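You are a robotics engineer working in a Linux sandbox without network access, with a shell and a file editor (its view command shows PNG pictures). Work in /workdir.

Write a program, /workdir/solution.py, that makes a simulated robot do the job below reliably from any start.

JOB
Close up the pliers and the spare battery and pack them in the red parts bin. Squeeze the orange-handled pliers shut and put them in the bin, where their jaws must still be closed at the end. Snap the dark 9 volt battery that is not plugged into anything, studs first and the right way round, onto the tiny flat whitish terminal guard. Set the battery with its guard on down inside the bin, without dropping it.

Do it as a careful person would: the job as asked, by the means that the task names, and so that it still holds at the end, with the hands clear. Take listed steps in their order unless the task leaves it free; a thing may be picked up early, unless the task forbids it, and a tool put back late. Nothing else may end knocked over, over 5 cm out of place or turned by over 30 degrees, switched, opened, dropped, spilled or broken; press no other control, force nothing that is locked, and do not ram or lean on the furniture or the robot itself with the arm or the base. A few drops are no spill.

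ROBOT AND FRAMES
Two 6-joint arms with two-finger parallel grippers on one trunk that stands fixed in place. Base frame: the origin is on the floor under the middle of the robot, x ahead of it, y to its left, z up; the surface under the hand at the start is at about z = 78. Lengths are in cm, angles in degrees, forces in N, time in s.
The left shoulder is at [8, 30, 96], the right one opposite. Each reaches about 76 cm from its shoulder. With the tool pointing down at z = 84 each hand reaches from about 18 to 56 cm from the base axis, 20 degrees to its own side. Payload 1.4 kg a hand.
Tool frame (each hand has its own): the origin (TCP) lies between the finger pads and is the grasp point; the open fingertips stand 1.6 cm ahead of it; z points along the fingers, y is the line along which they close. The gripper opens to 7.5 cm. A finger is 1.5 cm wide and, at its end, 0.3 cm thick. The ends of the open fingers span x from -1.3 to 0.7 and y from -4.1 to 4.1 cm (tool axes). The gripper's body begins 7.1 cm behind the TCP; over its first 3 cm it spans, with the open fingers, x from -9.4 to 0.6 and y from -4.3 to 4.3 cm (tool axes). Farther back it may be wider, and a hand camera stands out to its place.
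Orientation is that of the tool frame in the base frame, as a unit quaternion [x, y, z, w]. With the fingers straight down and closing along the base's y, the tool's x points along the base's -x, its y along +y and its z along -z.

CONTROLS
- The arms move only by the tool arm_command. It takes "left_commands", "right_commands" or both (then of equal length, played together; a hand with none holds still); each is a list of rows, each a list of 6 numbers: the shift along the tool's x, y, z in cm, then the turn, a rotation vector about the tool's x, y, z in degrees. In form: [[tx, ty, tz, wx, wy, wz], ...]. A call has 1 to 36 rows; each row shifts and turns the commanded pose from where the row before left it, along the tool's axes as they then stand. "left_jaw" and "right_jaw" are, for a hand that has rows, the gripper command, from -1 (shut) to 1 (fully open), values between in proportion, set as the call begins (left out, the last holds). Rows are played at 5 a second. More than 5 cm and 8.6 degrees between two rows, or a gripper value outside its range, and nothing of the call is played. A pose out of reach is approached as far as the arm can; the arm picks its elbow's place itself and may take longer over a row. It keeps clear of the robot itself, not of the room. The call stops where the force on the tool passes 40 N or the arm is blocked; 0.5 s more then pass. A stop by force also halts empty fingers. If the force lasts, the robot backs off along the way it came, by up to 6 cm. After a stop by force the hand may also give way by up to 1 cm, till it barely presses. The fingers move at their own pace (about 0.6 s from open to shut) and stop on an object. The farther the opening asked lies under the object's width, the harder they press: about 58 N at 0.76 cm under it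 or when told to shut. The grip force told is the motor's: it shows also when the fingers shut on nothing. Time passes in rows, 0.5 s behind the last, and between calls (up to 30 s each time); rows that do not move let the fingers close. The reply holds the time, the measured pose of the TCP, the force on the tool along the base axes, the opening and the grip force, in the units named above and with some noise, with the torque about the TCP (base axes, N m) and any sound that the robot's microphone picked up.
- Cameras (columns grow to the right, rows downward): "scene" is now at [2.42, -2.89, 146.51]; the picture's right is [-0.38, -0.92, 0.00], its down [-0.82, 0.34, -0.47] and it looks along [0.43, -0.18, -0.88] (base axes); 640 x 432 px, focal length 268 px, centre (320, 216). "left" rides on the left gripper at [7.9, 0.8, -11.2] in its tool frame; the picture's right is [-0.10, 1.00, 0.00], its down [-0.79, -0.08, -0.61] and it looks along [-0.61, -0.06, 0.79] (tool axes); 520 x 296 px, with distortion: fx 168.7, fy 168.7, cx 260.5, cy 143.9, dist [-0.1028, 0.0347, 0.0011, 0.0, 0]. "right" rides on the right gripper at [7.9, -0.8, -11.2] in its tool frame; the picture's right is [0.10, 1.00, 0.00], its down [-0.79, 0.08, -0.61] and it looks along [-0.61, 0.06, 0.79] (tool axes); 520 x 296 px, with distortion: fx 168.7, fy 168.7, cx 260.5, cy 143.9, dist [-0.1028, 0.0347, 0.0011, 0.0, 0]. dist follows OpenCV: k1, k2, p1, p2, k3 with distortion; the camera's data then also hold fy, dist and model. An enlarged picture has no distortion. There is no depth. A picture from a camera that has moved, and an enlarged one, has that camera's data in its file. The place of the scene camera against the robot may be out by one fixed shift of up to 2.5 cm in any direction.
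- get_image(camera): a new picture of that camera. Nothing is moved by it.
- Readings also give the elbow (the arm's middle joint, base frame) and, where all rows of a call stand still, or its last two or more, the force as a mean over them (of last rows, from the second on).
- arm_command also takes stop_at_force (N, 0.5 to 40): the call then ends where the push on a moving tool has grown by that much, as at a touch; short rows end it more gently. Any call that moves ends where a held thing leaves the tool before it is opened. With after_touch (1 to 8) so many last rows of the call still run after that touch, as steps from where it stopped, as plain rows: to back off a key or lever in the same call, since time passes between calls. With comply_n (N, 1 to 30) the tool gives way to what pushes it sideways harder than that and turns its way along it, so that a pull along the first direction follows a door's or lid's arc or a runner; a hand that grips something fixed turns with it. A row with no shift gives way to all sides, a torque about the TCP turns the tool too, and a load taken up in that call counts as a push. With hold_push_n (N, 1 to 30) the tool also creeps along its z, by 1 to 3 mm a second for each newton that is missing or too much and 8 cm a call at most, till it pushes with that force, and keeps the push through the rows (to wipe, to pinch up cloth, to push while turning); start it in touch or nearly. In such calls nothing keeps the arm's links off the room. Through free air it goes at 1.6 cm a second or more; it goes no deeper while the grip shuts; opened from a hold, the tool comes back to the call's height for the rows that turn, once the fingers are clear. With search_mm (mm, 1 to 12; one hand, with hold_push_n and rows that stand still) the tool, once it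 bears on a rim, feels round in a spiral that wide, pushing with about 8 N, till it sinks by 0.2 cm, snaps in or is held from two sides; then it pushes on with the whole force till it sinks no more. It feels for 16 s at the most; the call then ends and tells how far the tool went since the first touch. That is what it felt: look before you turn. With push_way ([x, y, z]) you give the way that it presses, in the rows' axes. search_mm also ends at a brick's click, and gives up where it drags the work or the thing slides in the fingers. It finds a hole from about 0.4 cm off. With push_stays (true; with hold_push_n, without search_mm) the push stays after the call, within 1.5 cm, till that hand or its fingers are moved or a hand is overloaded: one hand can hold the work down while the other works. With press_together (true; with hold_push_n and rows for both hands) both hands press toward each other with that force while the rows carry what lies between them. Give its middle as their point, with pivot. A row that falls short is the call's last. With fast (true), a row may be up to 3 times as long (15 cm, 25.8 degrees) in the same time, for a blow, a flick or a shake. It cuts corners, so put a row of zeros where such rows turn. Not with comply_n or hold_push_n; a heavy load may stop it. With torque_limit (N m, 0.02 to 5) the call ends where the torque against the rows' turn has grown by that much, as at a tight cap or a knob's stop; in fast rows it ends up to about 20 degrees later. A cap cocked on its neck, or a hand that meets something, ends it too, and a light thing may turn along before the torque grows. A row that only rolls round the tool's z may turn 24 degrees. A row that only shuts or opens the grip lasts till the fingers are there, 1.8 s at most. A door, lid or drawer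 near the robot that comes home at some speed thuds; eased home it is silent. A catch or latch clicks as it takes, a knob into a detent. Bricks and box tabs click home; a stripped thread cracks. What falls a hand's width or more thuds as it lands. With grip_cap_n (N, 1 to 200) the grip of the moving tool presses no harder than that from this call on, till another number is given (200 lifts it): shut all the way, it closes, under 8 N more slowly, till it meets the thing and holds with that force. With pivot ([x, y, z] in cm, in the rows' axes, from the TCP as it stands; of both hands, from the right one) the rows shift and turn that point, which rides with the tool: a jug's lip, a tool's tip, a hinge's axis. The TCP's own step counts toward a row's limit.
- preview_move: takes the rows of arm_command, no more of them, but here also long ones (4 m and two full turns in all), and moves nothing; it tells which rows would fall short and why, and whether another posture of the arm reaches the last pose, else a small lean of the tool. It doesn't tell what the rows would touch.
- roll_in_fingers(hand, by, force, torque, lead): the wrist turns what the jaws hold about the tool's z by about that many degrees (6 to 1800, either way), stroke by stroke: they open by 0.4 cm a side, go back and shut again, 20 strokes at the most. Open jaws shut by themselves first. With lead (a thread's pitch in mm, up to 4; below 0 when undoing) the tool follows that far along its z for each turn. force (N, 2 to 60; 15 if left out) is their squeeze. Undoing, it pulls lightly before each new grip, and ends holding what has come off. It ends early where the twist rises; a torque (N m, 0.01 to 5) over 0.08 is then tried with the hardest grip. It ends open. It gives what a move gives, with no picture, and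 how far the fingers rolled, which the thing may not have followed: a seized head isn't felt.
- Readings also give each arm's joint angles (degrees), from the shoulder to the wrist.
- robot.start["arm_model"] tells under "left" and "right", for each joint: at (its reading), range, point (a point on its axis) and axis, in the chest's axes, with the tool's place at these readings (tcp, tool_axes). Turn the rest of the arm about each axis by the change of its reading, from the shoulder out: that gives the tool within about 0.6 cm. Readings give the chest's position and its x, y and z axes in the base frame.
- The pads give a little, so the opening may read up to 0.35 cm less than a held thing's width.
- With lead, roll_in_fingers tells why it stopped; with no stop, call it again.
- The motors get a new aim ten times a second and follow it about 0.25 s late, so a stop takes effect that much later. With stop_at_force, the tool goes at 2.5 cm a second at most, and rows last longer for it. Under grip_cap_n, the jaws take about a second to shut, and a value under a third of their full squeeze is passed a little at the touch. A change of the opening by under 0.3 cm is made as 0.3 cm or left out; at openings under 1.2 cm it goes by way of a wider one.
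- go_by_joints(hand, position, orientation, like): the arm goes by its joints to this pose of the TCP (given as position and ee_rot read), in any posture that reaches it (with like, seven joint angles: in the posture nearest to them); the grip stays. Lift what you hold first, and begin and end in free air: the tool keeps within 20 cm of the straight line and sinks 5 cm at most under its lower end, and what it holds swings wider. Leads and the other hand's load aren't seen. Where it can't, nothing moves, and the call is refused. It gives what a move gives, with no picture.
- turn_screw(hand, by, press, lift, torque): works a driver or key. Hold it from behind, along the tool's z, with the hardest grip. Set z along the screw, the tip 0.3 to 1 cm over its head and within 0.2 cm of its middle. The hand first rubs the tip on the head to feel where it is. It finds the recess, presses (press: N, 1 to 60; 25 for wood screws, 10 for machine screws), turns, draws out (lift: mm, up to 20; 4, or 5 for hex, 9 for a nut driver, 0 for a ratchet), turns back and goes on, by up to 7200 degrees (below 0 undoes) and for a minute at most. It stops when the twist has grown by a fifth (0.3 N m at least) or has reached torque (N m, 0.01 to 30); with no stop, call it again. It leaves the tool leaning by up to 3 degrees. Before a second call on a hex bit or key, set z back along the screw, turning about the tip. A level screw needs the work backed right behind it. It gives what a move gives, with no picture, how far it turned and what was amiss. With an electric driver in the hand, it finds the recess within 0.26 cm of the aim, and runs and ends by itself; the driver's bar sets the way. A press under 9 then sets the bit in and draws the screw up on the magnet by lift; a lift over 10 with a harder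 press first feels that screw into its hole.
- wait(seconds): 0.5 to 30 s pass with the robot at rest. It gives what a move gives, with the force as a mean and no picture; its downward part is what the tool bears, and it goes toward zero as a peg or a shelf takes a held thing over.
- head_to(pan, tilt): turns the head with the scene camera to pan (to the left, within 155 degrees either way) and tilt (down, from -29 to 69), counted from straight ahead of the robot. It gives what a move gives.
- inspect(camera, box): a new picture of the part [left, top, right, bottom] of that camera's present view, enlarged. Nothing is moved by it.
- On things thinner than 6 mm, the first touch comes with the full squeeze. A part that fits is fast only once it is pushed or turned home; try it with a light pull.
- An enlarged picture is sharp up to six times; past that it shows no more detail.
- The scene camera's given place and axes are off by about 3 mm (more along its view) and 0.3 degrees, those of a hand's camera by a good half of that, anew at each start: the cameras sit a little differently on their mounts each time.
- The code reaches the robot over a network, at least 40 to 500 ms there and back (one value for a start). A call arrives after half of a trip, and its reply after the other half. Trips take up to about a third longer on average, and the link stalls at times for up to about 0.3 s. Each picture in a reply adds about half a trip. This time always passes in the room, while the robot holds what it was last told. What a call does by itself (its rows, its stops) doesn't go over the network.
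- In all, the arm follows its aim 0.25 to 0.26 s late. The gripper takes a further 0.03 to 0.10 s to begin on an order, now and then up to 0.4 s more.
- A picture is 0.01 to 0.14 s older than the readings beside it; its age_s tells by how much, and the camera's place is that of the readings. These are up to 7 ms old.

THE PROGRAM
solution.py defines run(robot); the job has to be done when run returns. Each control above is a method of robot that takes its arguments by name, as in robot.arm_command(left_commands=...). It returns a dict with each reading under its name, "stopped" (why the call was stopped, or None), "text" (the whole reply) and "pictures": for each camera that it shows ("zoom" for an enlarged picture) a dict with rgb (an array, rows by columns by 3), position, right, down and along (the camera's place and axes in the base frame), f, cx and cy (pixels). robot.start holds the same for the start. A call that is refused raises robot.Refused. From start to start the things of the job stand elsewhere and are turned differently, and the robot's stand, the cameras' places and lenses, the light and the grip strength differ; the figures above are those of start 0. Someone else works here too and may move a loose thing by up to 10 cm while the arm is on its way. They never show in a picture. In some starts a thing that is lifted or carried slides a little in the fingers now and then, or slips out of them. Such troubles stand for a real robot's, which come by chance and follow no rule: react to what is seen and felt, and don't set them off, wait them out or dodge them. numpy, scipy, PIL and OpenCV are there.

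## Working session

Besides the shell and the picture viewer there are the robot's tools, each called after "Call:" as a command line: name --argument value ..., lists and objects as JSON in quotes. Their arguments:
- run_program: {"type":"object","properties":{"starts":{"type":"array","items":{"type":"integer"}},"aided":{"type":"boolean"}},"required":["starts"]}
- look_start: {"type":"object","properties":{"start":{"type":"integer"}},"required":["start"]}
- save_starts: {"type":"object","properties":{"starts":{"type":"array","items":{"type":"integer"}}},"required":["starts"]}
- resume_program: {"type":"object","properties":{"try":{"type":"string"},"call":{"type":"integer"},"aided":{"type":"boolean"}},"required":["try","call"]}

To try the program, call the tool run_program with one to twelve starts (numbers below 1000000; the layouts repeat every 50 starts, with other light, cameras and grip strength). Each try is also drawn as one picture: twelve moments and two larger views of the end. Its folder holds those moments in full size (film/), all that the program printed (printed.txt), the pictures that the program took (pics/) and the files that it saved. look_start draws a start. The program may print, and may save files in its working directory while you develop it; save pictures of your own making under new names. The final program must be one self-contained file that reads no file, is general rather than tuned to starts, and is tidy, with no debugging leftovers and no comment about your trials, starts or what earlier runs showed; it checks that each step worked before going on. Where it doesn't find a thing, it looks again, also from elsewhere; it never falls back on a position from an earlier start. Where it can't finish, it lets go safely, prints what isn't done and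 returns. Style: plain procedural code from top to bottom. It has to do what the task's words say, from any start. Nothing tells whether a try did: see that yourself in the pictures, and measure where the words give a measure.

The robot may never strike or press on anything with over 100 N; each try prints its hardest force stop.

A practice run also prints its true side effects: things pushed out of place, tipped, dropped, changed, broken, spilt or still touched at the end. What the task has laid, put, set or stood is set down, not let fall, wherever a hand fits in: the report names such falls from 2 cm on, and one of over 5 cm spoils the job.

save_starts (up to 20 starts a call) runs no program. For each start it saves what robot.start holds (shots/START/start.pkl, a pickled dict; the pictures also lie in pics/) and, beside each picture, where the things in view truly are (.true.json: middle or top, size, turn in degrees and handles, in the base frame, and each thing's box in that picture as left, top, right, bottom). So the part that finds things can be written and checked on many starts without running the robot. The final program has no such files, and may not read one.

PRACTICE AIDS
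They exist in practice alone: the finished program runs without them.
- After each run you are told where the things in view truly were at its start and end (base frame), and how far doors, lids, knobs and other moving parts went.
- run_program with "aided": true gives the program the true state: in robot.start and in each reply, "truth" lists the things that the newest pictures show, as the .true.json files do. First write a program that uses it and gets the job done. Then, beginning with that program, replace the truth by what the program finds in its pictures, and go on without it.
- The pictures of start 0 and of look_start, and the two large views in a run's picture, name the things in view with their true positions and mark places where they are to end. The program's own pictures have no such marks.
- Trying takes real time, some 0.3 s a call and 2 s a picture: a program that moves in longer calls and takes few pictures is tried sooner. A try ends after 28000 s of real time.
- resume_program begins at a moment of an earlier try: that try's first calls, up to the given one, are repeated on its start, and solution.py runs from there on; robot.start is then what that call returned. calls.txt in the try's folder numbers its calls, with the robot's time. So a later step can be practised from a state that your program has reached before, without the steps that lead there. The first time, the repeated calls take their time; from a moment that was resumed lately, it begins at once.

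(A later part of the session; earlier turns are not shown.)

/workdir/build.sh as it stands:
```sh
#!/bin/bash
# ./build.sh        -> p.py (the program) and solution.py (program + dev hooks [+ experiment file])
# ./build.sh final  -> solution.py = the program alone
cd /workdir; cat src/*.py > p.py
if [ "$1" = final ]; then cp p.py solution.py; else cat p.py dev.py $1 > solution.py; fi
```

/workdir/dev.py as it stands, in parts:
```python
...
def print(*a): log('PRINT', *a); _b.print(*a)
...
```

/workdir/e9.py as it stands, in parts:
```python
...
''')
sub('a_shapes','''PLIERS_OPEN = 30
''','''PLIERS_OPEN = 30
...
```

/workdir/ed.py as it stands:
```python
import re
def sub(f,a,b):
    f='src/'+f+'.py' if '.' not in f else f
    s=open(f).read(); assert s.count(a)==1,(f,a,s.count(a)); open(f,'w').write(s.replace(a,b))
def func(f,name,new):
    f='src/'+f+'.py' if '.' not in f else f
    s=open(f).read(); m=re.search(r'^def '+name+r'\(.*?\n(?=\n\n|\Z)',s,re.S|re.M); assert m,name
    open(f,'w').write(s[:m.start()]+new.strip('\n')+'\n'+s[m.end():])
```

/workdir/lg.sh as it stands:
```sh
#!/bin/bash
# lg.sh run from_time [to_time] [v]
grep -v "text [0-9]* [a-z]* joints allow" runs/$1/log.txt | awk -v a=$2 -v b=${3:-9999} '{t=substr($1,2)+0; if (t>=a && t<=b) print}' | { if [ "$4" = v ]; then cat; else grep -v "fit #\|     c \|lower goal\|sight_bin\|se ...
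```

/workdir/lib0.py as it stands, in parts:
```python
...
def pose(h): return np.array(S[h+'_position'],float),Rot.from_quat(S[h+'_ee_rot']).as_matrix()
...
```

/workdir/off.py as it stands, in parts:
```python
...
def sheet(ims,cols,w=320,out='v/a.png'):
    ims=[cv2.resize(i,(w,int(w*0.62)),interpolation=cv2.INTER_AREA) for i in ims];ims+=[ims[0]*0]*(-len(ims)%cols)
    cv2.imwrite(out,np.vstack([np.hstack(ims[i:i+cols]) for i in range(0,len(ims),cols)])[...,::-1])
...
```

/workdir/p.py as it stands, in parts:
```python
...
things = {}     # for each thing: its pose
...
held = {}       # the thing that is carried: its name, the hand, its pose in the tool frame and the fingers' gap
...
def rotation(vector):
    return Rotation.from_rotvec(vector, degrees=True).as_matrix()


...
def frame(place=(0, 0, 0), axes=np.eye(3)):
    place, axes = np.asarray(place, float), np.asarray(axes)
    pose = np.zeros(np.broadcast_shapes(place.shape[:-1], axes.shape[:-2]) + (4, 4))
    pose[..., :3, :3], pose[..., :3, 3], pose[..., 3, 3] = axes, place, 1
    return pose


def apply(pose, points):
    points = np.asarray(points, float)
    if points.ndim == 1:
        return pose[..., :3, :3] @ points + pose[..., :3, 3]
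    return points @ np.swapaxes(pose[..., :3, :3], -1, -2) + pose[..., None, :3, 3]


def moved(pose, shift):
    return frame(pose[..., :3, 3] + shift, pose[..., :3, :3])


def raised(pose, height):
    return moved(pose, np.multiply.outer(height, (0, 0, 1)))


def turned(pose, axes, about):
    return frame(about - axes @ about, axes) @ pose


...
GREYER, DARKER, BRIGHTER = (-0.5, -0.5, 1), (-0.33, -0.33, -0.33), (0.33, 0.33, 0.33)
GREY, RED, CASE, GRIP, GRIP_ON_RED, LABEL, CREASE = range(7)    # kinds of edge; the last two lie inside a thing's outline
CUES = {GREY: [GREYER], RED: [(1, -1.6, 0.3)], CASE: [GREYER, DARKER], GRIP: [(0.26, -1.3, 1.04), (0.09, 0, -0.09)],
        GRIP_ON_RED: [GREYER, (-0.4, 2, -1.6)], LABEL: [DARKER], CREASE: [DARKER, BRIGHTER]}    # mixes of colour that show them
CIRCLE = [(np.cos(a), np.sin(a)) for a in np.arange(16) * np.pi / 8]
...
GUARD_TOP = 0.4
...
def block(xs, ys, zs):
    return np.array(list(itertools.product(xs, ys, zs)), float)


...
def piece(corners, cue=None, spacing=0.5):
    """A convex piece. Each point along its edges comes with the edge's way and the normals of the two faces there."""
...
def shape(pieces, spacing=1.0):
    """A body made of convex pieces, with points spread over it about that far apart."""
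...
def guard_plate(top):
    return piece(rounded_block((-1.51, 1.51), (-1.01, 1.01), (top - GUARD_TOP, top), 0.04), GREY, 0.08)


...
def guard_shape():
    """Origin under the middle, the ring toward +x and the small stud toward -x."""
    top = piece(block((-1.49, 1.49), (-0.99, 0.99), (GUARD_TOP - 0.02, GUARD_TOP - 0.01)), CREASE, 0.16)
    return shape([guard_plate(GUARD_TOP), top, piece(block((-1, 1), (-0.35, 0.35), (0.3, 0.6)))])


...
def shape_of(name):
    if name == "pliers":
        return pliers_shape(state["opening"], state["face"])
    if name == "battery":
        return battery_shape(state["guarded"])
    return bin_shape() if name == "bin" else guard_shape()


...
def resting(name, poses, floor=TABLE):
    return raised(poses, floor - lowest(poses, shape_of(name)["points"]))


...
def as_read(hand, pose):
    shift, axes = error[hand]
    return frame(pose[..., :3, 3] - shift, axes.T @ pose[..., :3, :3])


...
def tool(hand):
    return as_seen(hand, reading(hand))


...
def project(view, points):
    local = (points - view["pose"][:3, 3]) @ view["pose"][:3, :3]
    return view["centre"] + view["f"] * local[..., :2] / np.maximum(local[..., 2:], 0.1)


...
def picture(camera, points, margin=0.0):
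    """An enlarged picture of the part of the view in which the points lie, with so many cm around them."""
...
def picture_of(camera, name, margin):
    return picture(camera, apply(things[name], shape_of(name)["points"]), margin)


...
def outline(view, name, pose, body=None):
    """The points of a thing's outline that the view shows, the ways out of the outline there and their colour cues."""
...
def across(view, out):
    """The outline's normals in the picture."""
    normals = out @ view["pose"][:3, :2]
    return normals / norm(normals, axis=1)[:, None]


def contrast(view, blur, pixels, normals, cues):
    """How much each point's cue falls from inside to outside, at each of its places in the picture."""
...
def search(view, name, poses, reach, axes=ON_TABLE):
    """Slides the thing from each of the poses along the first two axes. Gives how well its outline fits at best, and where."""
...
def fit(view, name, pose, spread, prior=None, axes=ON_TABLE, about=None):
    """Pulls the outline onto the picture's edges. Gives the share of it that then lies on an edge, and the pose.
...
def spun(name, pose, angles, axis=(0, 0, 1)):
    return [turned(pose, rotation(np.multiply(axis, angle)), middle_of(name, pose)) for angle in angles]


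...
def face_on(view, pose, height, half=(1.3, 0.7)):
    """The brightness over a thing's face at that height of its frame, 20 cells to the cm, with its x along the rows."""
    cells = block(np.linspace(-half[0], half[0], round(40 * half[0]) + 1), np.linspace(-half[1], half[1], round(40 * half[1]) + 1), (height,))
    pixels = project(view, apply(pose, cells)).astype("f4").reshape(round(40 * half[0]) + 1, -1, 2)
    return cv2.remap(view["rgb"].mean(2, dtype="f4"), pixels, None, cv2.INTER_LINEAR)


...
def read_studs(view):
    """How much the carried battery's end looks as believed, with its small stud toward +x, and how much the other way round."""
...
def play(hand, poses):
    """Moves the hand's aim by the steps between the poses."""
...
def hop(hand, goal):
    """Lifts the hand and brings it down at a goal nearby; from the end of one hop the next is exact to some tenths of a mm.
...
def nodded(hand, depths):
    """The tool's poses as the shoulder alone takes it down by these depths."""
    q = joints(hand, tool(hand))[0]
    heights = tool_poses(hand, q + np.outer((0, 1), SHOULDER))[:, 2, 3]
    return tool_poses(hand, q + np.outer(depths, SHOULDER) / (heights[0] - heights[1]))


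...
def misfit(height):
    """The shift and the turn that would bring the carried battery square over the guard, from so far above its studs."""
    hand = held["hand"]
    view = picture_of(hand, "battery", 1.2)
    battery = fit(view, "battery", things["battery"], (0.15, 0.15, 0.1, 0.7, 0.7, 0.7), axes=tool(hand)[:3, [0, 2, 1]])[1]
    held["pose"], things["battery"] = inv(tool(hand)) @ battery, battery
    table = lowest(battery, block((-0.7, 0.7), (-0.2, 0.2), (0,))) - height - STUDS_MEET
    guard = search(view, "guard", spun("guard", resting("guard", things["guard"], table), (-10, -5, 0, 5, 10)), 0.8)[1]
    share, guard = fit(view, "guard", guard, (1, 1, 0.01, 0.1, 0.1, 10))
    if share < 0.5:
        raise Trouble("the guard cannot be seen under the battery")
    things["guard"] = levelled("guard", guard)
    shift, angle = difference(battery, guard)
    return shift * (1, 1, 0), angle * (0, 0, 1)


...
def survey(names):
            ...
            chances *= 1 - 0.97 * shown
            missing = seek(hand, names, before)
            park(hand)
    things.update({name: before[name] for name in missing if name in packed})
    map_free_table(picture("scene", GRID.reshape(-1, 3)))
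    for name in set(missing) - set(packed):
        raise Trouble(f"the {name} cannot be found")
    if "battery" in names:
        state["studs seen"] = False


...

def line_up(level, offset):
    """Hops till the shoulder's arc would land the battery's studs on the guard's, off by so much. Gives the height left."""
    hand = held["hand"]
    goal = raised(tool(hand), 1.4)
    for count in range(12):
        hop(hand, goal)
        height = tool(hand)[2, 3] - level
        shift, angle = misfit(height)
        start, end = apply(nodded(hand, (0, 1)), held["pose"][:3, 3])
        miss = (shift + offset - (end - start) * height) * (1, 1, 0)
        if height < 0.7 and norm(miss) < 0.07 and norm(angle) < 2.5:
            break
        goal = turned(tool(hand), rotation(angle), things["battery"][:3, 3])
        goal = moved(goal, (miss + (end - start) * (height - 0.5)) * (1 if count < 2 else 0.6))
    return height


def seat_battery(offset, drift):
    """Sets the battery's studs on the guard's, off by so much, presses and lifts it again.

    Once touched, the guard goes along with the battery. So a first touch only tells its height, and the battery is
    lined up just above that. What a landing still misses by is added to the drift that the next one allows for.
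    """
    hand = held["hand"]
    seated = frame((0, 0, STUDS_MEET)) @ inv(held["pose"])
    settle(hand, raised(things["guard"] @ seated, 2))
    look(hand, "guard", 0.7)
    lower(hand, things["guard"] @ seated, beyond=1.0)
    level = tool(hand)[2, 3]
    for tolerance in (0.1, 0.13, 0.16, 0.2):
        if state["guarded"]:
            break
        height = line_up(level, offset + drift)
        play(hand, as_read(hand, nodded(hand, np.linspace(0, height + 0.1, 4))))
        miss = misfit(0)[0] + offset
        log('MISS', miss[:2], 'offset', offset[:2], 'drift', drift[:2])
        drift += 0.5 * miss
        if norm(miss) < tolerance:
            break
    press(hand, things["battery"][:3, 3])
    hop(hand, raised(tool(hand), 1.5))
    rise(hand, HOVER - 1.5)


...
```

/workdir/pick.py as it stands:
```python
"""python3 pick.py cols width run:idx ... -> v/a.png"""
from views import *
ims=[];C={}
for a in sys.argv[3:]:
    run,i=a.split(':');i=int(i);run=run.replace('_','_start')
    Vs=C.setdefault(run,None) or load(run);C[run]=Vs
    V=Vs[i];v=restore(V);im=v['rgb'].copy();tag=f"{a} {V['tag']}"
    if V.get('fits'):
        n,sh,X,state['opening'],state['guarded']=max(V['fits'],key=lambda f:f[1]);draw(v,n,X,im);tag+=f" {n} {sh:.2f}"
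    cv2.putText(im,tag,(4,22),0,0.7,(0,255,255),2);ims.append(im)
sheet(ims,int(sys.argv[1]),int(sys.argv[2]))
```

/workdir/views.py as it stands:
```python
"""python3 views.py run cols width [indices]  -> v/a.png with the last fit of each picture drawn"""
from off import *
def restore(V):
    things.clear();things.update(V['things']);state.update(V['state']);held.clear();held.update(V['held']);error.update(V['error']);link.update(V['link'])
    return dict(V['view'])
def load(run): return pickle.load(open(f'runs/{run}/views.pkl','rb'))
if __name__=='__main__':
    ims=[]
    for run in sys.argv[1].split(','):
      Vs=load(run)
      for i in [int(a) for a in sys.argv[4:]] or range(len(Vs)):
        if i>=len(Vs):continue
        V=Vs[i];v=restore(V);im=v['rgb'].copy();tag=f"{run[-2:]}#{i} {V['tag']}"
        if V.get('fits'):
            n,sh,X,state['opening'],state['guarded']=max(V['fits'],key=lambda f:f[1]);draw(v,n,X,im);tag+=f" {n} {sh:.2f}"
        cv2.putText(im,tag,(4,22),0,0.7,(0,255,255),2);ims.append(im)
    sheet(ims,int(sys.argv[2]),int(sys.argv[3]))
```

```bash
cd /workdir && cat > t54.py <<'E'
from views import *
import glob,re
np.set_printoptions(precision=2)
def strength(view,name,pose):
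    P,out,cues=outline(view,name,pose);N=across(view,out);tr=np.linspace(-1.5,1.5,5)
    f=contrast(view,1.2,project(view,P)[:,None]+N[:,None]*tr[:,None],N,cues).max(1)
    far=abs(out@pose[:3,1])>0.4
    return sum(np.median(f[m]) for m in (far&(cues==GREY),far&(cues==CREASE)) if m.any())
def make(sp):
    top = piece(block((-1.49, 1.49), (-0.99, 0.99), (GUARD_TOP - 0.02, GUARD_TOP - 0.01)), CREASE, sp)
    S=shape([guard_plate(GUARD_TOP), top, piece(block((-1, 1), (-0.35, 0.35), (0.3, 0.6)))])
    return lambda:S
shapes={sp:make(sp) for sp in (0.16,0.08,0.06)}
for d in sorted(glob.glob('runs/029_start*')+glob.glob('runs/031_start*'))[int(sys.argv[1])::2]:
    Vs=load(d[5:]);bad={sp:[] for sp in shapes};n=0;sh={sp:[] for sp in shapes}
    for i,V in enumerate(Vs):
        F=V.get('fits',[])
        if len(F)==2 and F[0][0]=='battery' and F[1][0]=='guard':
            v=restore(V);G=F[1][2];things['battery']=F[0][2];n+=1
            p.guard_shape=shapes[0.16]
            best=max((fit(v,'guard',G@frame((0,s,0)),(1,1,0.01,0.1,0.1,10))[1] for s in (-0.27,0,0.27)),key=lambda X:strength(v,'guard',X))
            for sp in shapes:
                p.guard_shape=shapes[sp]
                g=search(v,'guard',spun('guard',resting('guard',things['guard'],G[2,3]),(-10,-5,0,5,10)),0.8)[1]
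                s,g=fit(v,'guard',g,(1,1,0.01,0.1,0.1,10));sh[sp].append(s)
                if norm(g[:3,3]-best[:3,3])>0.08: bad[sp].append(i)
    if n: print(d[5:],n,{k:(len(b),b[:3],round(min(sh[k]),2)) for k,b in bad.items()},flush=True)
E
(python3 t54.py 0 > o1.txt & python3 t54.py 1 > o2.txt; wait); cat o1.txt o2.txt | sed 's/np.float64//g'
```

```text
029_start0 7 {0.16: (0, [], (0.87)), 0.08: (0, [], (0.87)), 0.06: (0, [], (0.87))}
029_start12 10 {0.16: (0, [], (0.72)), 0.08: (0, [], (0.77)), 0.06: (0, [], (0.79))}
029_start22 13 {0.16: (0, [], (0.79)), 0.08: (0, [], (0.76)), 0.06: (0, [], (0.81))}
029_start5 4 {0.16: (0, [], (0.8)), 0.08: (0, [], (0.79)), 0.06: (0, [], (0.79))}
031_start10 16 {0.16: (0, [], (0.74)), 0.08: (1, [69], (0.74)), 0.06: (1, [69], (0.75))}
031_start13 16 {0.16: (0, [], (0.48)), 0.08: (2, [58, 59], (0.63)), 0.06: (2, [58, 59], (0.64))}
031_start16 13 {0.16: (0, [], (0.82)), 0.08: (0, [], (0.83)), 0.06: (0, [], (0.83))}
031_start18 17 {0.16: (0, [], (0.77)), 0.08: (0, [], (0.77)), 0.06: (0, [], (0.8))}
031_start3 16 {0.16: (0, [], (0.76)), 0.08: (0, [], (0.76)), 0.06: (0, [], (0.77))}
031_start7 5 {0.16: (1, [47], (0.71)), 0.08: (1, [47], (0.68)), 0.06: (1, [47], (0.64))}
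029_start1 3 {0.16: (0, [], (0.85)), 0.08: (0, [], (0.87)), 0.06: (0, [], (0.9))}
029_start14 8 {0.16: (0, [], (0.77)), 0.08: (0, [], (0.8)), 0.06: (0, [], (0.8))}
029_start31 6 {0.16: (0, [], (0.96)), 0.08: (0, [], (0.9)), 0.06: (0, [], (0.88))}
029_start8 5 {0.16: (0, [], (0.65)), 0.08: (0, [], (0.71)), 0.06: (0, [], (0.75))}
031_start11 5 {0.16: (0, [], (0.36)), 0.08: (1, [86], (0.53)), 0.06: (1, [86], (0.41))}
031_start15 22 {0.16: (0, [], (0.74)), 0.08: (1, [65], (0.75)), 0.06: (0, [], (0.75))}
031_start2 132 {0.16: (29, [62, 65, 66], (0.56)), 0.08: (5, [74, 84, 108], (0.65)), 0.06: (3, [74, 108, 117], (0.6))}
031_start9 3 {0.16: (0, [], (0.71)), 0.08: (0, [], (0.79)), 0.06: (0, [], (0.81))}
```

```bash
cd /workdir && python3 pick.py 3 520 031_13:58 031_13:61 031_11:86 031_10:69 031_7:47 031_15:65; W=220 ./lg.sh 031_start11 470 490 v| grep -v "   c \| c \[" | tail -12
```

```text
[481] lower -> left height -0.37 off [-0.1 -0.04 -0.32] [-0.18 0.14 0.12] F [-9.2, 1.3, -1.9]
[483] fit #85 left battery 0.79 moved [-0.04 -0.07 -0.03] [-0.08 0.02 0.1 ]
[483] fit #85 left guard 0.64 moved [ 0.03 -0.04 0. ] [-0. 0. 1.36]
[483] misfit -> h 0.27 off [ 0.64 -0.3 ] yaw 1.7 F [2.7, 0.1, -0.8] TRUE [56.4, 13.8, 81.0] y178.0 t3 [56.9, 13.8, 78.3] y-179.0 t0
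[486] fit #86 left battery 0.97 moved [-0.02 0. -0.06] [-0.21 0.07 -0.02]
[486] fit #86 left guard 0.36 moved [0.01 0.04 0. ] [-0. 0. 3.02]
[486] PRINT Trouble: the guard cannot be seen under the battery.
```

View /workdir/v/a.png

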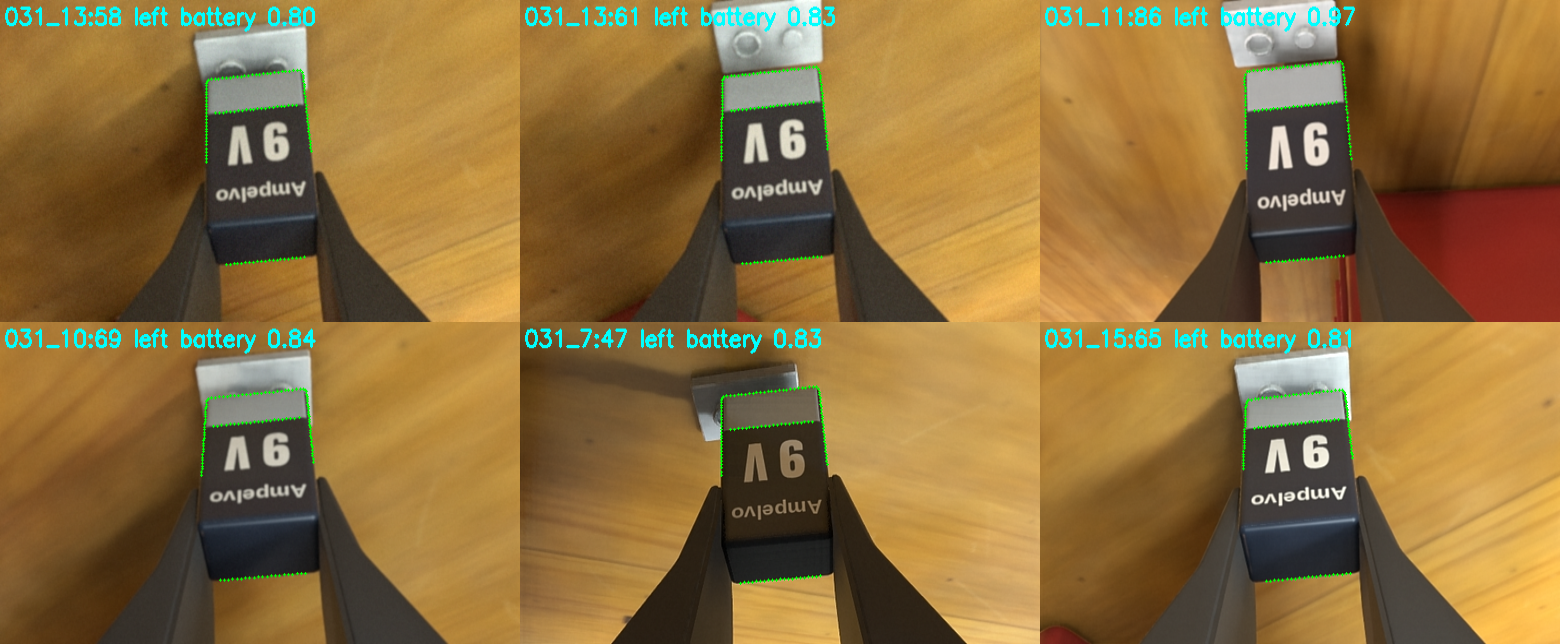

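```bash
cd /workdir && python3 - <<'E'
s=open('t54.py').read()
s=s.replace("(0.16,0.08,0.06)","(0.16,0.11,0.08)")
s=s.replace("s,g=fit(v,'guard',g,(1,1,0.01,0.1,0.1,10));sh[sp].append(s)","""fits=[fit(v,'guard',g@frame((0,y,0)),(1,1,0.01,0.1,0.1,10)) for y in (-0.25,0,0.25)]
                s,g=max(fits,key=lambda t:search(v,'guard',[t[1]],0)[0]);sh[sp].append(s)""")
open('t55.py','w').write(s)
E
(python3 t55.py 0 > o1.txt & python3 t55.py 1 > o2.txt; wait); cat o1.txt o2.txt | sed 's/np.float64//g'
```

```text
029_start0 7 {0.16: (0, [], (0.87)), 0.11: (0, [], (0.87)), 0.08: (0, [], (0.87))}
029_start12 10 {0.16: (0, [], (0.72)), 0.11: (0, [], (0.73)), 0.08: (0, [], (0.77))}
029_start22 13 {0.16: (0, [], (0.78)), 0.11: (0, [], (0.78)), 0.08: (0, [], (0.76))}
029_start5 4 {0.16: (0, [], (0.8)), 0.11: (0, [], (0.8)), 0.08: (0, [], (0.79))}
031_start10 16 {0.16: (0, [], (0.74)), 0.11: (0, [], (0.74)), 0.08: (1, [69], (0.74))}
031_start13 16 {0.16: (0, [], (0.48)), 0.11: (2, [58, 59], (0.58)), 0.08: (2, [58, 59], (0.63))}
031_start16 13 {0.16: (0, [], (0.82)), 0.11: (0, [], (0.82)), 0.08: (0, [], (0.83))}
031_start18 17 {0.16: (0, [], (0.77)), 0.11: (0, [], (0.72)), 0.08: (0, [], (0.77))}
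031_start3 16 {0.16: (0, [], (0.76)), 0.11: (0, [], (0.76)), 0.08: (0, [], (0.76))}
031_start7 5 {0.16: (1, [47], (0.71)), 0.11: (1, [47], (0.69)), 0.08: (1, [47], (0.67))}
029_start1 3 {0.16: (0, [], (0.85)), 0.11: (0, [], (0.86)), 0.08: (0, [], (0.87))}
029_start14 8 {0.16: (0, [], (0.77)), 0.11: (0, [], (0.76)), 0.08: (0, [], (0.8))}
029_start31 6 {0.16: (0, [], (0.96)), 0.11: (0, [], (0.94)), 0.08: (0, [], (0.9))}
029_start8 5 {0.16: (0, [], (0.65)), 0.11: (0, [], (0.69)), 0.08: (0, [], (0.71))}
031_start11 5 {0.16: (0, [], (0.36)), 0.11: (1, [86], (0.56)), 0.08: (1, [86], (0.53))}
031_start15 22 {0.16: (0, [], (0.74)), 0.11: (0, [], (0.74)), 0.08: (1, [65], (0.75))}
031_start2 132 {0.16: (29, [62, 65, 66], (0.56)), 0.11: (17, [66, 69, 71], (0.61)), 0.08: (7, [66, 69, 74], (0.65))}
031_start9 3 {0.16: (0, [], (0.71)), 0.11: (0, [], (0.79)), 0.08: (0, [], (0.79))}
```

```bash
cd /workdir && cat > t56.py <<'E'
from views import *
np.set_printoptions(precision=0,linewidth=220)
ims=[];C={}
for a in sys.argv[1:]:
    run,i=a.split(':');Vs=C.get(run) or load(run.replace('_','_start'));C[run]=Vs;V=Vs[int(i)];v=restore(V);G=V['fits'][-1][2];things['battery']=V['fits'][0][2]
    s=np.sign((v['pose'][:3,3]-G[:3,3])@G[:3,1])
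    top=project(v,apply(G,[(x,s*1.0,0.4) for x in np.linspace(-1.2,1.2,25)]));bot=project(v,apply(G,[(x,s*1.0,0) for x in np.linspace(-1.2,1.2,25)]))
    t=np.linspace(-1.5,2.5,17);px=top[:,None]+(bot-top)[:,None]*t[:,None]
    prof=cv2.remap(v['rgb'].astype('f4'),px.astype('f4'),None,cv2.INTER_LINEAR).mean(0)
    print(a,'px',norm(bot-top,axis=1).mean().round(1),'\n  bright',prof.mean(1),'\n  greyer',prof@[-.5,-.5,1])
    c=top.mean(0).astype(int);im=v['rgb'].copy()
    for u in (top[0],top[-1],bot[0],bot[-1]): cv2.circle(im,(int(u[0]),int(u[1])),1,(0,255,0),-1)
    im=cv2.copyMakeBorder(im,60,60,90,90,0)[c[1]+30:c[1]+117,c[0]+20:c[0]+160].copy();im=cv2.resize(im,None,fx=3.7,fy=3.7,interpolation=cv2.INTER_CUBIC);cv2.putText(im,a,(4,22),0,0.7,(0,255,255),2);ims.append(im)
sheet(ims,3,520)
E
python3 t56.py 031_13:58 031_10:69 031_15:65 031_2:62 031_2:66 031_2:74 031_7:47 029_8:58 031_9:55
```

```text
031_13:58 px 9.6 
  bright [184. 188. 190. 192. 197. 208. 217. 152. 142. 139. 108. 111. 117. 116. 114. 114. 115.] 
  greyer [  2.   2.   2.   1.   0.   1.  -1. -12. -17. -22. -51. -71. -77. -81. -84. -86. -86.]
031_10:69 px 7.6 
  bright [181. 183. 184. 186. 189. 197. 189. 138. 131. 126.  96.  92.  96.  95.  93.  93.  94.] 
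  greyer [  1.   1.   1.   0.   0.   0.  -2. -10. -15. -23. -46. -63. -68. -72. -76. -79. -79.]
031_15:65 px 7.9 
  bright [206. 209. 210. 212. 217. 228. 238. 158. 155. 155. 111. 111. 118. 118. 117. 118. 120.] 
  greyer [  7.   7.   7.   7.   6.   5.   2. -10. -15. -22. -50. -70. -76. -80. -84. -85. -84.]
031_2:62 px 7.6 
  bright [146. 144. 142. 139. 136. 132. 124. 113. 100.  81.  53.  48.  40.  38.  42.  46.  51.] 
  greyer [  1.   1.   0.  -0.  -1.  -1.  -3.  -6.  -9. -16. -23. -26. -25. -27. -31. -36. -43.]
031_2:66 px 7.9 
  bright [ 60.  62.  62.  63.  66.  72.  81.  89.  96. 103.  79.  56.  56.  52.  47.  54.  60.] 
  greyer [ -3.  -3.  -3.  -3.  -3.  -3.  -2.  -1.  -3.  -8. -19. -29. -30. -32. -37. -42. -47.]
031_2:74 px 8.0 
  bright [56. 55. 65. 44. 45. 50. 58. 68. 79. 93. 70. 55. 54. 50. 45. 52. 57.] 
  greyer [-26. -25. -16.  -4.  -3.  -3.  -3.  -3.  -4.  -9. -19. -28. -29. -31. -35. -40. -45.]
031_7:47 px 9.6 
  bright [74. 58. 58. 58. 60. 65. 65. 59. 59. 56. 41. 51. 64. 72. 75. 77. 78.] 
  greyer [-19.  -7.  -5.  -5.  -6.  -8. -15. -21. -21. -23. -30. -38. -47. -53. -56. -58. -60.]
029_8:58 px 10.3 
  bright [42. 44. 51. 64. 79. 96. 79. 53. 52. 47. 47. 55. 59. 60. 63. 67. 69.] 
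  greyer [ -6.  -4.  -5.  -5.  -7. -11. -16. -23. -23. -27. -36. -43. -47. -52. -56. -57. -58.]
031_9:55 px 10.2 
  bright [ 72.  86. 123. 143. 158. 173. 189. 133. 134. 135.  78.  90.  93.  94.  90.  92.  95.] 
  greyer [ -3.  -1.   1.   1.   0.   0.  -2. -15. -16. -18. -43. -59. -64. -67. -71. -74. -74.]
```

View /workdir/v/a.png

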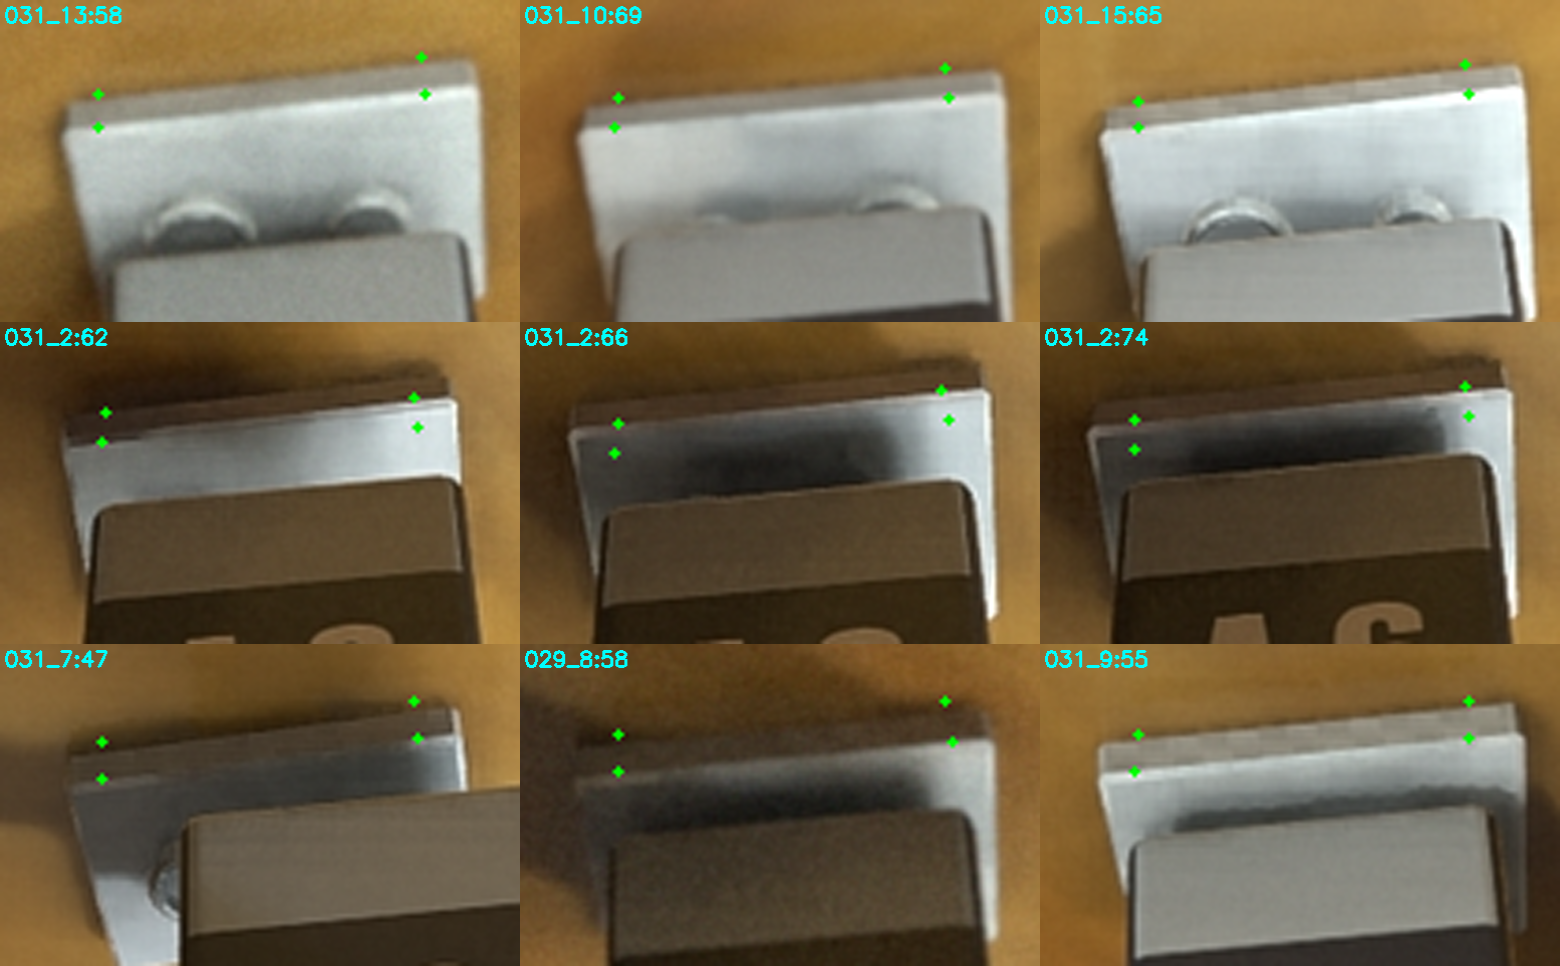

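```bash
cd /workdir && python3 - <<'E'
s=open('t54.py').read()
s=s.replace("shapes={sp:make(sp) for sp in (0.16,0.08,0.06)}","shapes={(sp,c):make(sp) for sp in (0.16,0.11,0.08) for c in 'bg'}")
s=s.replace("p.guard_shape=shapes[0.16]","p.guard_shape=shapes[0.16,'b'];CUES[CREASE]=[BRIGHTER]")
s=s.replace("p.guard_shape=shapes[sp]\n","p.guard_shape=shapes[sp];CUES[CREASE]=[BRIGHTER]+[GREYER]*(sp[1]=='g')\n")
s=s.replace("{k:(len(b),b[:3],round(min(sh[k]),2)) for k,b in bad.items()}","' '.join(f'{k[0]}{k[1]}: {len(b)} {b[:2]} {min(sh[k]):.2f} |' for k,b in bad.items())")
open('t55.py','w').write(s)
E
(python3 t55.py 0 > o1.txt & python3 t55.py 1 > o2.txt; wait); cat o1.txt o2.txt | sed 's/np.float64//g'
```

```text
029_start0 7 0.16b: 0 [] 0.87 | 0.16g: 0 [] 0.87 | 0.11b: 0 [] 0.87 | 0.11g: 0 [] 0.87 | 0.08b: 0 [] 0.87 | 0.08g: 0 [] 0.87 |
029_start12 10 0.16b: 0 [] 0.72 | 0.16g: 0 [] 0.72 | 0.11b: 0 [] 0.73 | 0.11g: 0 [] 0.73 | 0.08b: 0 [] 0.77 | 0.08g: 0 [] 0.77 |
029_start22 13 0.16b: 0 [] 0.79 | 0.16g: 0 [] 0.79 | 0.11b: 0 [] 0.78 | 0.11g: 0 [] 0.78 | 0.08b: 0 [] 0.76 | 0.08g: 0 [] 0.76 |
029_start5 4 0.16b: 0 [] 0.80 | 0.16g: 0 [] 0.80 | 0.11b: 0 [] 0.80 | 0.11g: 0 [] 0.80 | 0.08b: 0 [] 0.79 | 0.08g: 0 [] 0.79 |
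031_start10 16 0.16b: 1 [69] 0.74 | 0.16g: 0 [] 0.74 | 0.11b: 1 [69] 0.74 | 0.11g: 1 [69] 0.74 | 0.08b: 1 [69] 0.74 | 0.08g: 1 [69] 0.74 |
031_start13 16 0.16b: 0 [] 0.48 | 0.16g: 0 [] 0.48 | 0.11b: 2 [58, 59] 0.49 | 0.11g: 1 [59] 0.49 | 0.08b: 3 [58, 59] 0.61 | 0.08g: 2 [59, 61] 0.61 |
031_start16 13 0.16b: 0 [] 0.82 | 0.16g: 0 [] 0.82 | 0.11b: 0 [] 0.82 | 0.11g: 0 [] 0.82 | 0.08b: 0 [] 0.83 | 0.08g: 0 [] 0.83 |
031_start18 17 0.16b: 0 [] 0.77 | 0.16g: 0 [] 0.77 | 0.11b: 0 [] 0.72 | 0.11g: 0 [] 0.72 | 0.08b: 0 [] 0.77 | 0.08g: 0 [] 0.77 |
031_start3 16 0.16b: 0 [] 0.76 | 0.16g: 0 [] 0.76 | 0.11b: 0 [] 0.76 | 0.11g: 0 [] 0.76 | 0.08b: 0 [] 0.76 | 0.08g: 0 [] 0.76 |
031_start7 5 0.16b: 1 [47] 0.71 | 0.16g: 1 [47] 0.78 | 0.11b: 1 [47] 0.70 | 0.11g: 1 [47] 0.80 | 0.08b: 1 [47] 0.66 | 0.08g: 1 [47] 0.77 |
029_start1 3 0.16b: 0 [] 0.85 | 0.16g: 0 [] 0.85 | 0.11b: 0 [] 0.86 | 0.11g: 0 [] 0.86 | 0.08b: 0 [] 0.87 | 0.08g: 0 [] 0.87 |
029_start14 8 0.16b: 0 [] 0.77 | 0.16g: 0 [] 0.77 | 0.11b: 0 [] 0.76 | 0.11g: 0 [] 0.76 | 0.08b: 0 [] 0.80 | 0.08g: 0 [] 0.80 |
029_start31 6 0.16b: 0 [] 0.96 | 0.16g: 0 [] 0.96 | 0.11b: 0 [] 0.94 | 0.11g: 0 [] 0.94 | 0.08b: 0 [] 0.90 | 0.08g: 0 [] 0.90 |
029_start8 5 0.16b: 0 [] 0.65 | 0.16g: 0 [] 0.63 | 0.11b: 0 [] 0.69 | 0.11g: 0 [] 0.68 | 0.08b: 0 [] 0.71 | 0.08g: 0 [] 0.69 |
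031_start11 5 0.16b: 1 [86] 0.63 | 0.16g: 1 [86] 0.63 | 0.11b: 1 [86] 0.60 | 0.11g: 1 [86] 0.60 | 0.08b: 1 [86] 0.59 | 0.08g: 1 [86] 0.59 |
031_start15 22 0.16b: 0 [] 0.74 | 0.16g: 0 [] 0.74 | 0.11b: 2 [65, 70] 0.74 | 0.11g: 0 [] 0.74 | 0.08b: 2 [65, 70] 0.75 | 0.08g: 0 [] 0.69 |
031_start2 132 0.16b: 7 [62, 75] 0.56 | 0.16g: 7 [62, 75] 0.56 | 0.11b: 1 [118] 0.51 | 0.11g: 2 [62, 118] 0.51 | 0.08b: 0 [] 0.65 | 0.08g: 0 [] 0.65 |
031_start9 3 0.16b: 0 [] 0.71 | 0.16g: 0 [] 0.71 | 0.11b: 0 [] 0.79 | 0.11g: 0 [] 0.79 | 0.08b: 0 [] 0.79 | 0.08g: 0 [] 0.79 |
```

```bash
cd /workdir && cat > e10.py <<'E'
import sys; sys.path.insert(0,'/workdir')
from ed import *
sub('a_shapes','CREASE: [DARKER, BRIGHTER]}','CREASE: [GREYER, BRIGHTER]}')
sub('a_shapes','CREASE, 0.16)','CREASE, 0.11)')
sub('e_look','''    view = picture_of(hand, "battery", 1.2)
''','''    view = picture(hand, np.vstack([apply(things[name], shape_of(name)["points"]) for name in ("battery", "guard")]), 0.8)
''')
func('f_job','line_up','''
def line_up(level, offset):
    """Hops till the shoulder's arc would land the battery's studs on the guard's, off by so much.

    The studs meet a little above the level at which they come to bear on each other.
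    """
    hand = held["hand"]
    goal = raised(tool(hand), 1.4)
    for count in range(12):
        hop(hand, goal)
        height = tool(hand)[2, 3] - level
        shift, angle = misfit(height)
        start, end = apply(nodded(hand, (0, 1)), held["pose"][:3, 3])
        miss = (shift + offset - (end - start) * (height - 0.1)) * (1, 1, 0)
        if height < 0.7 and norm(miss) < 0.07 and norm(angle) < 2.5:
            break
        goal = turned(tool(hand), rotation(angle), things["battery"][:3, 3])
        goal = moved(goal, (miss + (end - start) * (height - 0.5)) * (1 if count < 2 else 0.6))
''')
sub('f_job','''    for tolerance in (0.1, 0.13, 0.16, 0.2):''','''    for tolerance in (0.13, 0.15, 0.18, 0.2):''')
sub('f_job','''        height = line_up(level, offset + drift)
        play(hand, as_read(hand, nodded(hand, np.linspace(0, height + 0.1, 4))))
''','''        line_up(level, offset + drift)
        for _ in range(3):
            if (height := tool(hand)[2, 3] - level) > 0.1:
                play(hand, as_read(hand, nodded(hand, np.linspace(0, height + 0.1, 4))))
''')
sub('f_job','drift += 0.5 * miss','drift += 0.35 * miss')
E
python3 e10.py && ./build.sh && cat > t57.py <<'E'
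from views import *
import glob
ims=[]
for d in sorted(glob.glob('runs/029_start*')+glob.glob('runs/031_start*')):
    Vs=load(d[5:])
    for i,V in enumerate(Vs):
        H=V['held']
        if H.get('name')=='battery' and V['tag'] not in (H['hand'],'scene') and not V.get('fits') and Vs[i-1]['tag']==H['hand'] and not V['state']['studs seen']:
            v=restore(V);a,b=read_studs(v);f=face_on(v,things['battery'],0.05,(4.5,4.5))
            im=cv2.resize(cv2.cvtColor((np.sqrt(f/255)*255).astype('u1'),cv2.COLOR_GRAY2RGB),(240,240));cv2.putText(im,f"{d[6:8]}_{d[14:]}:{i} {a:.2f} {b:.2f}",(2,16),0,0.55,(0,255,255),2);ims.append(im)
ims+=[ims[0]*0]*(-len(ims)%7)
cv2.imwrite('v/a.png',np.vstack([np.hstack(ims[i:i+7]) for i in range(0,len(ims),7)])[...,::-1])
E
python3 t57.py
```

```text
(no output)
```

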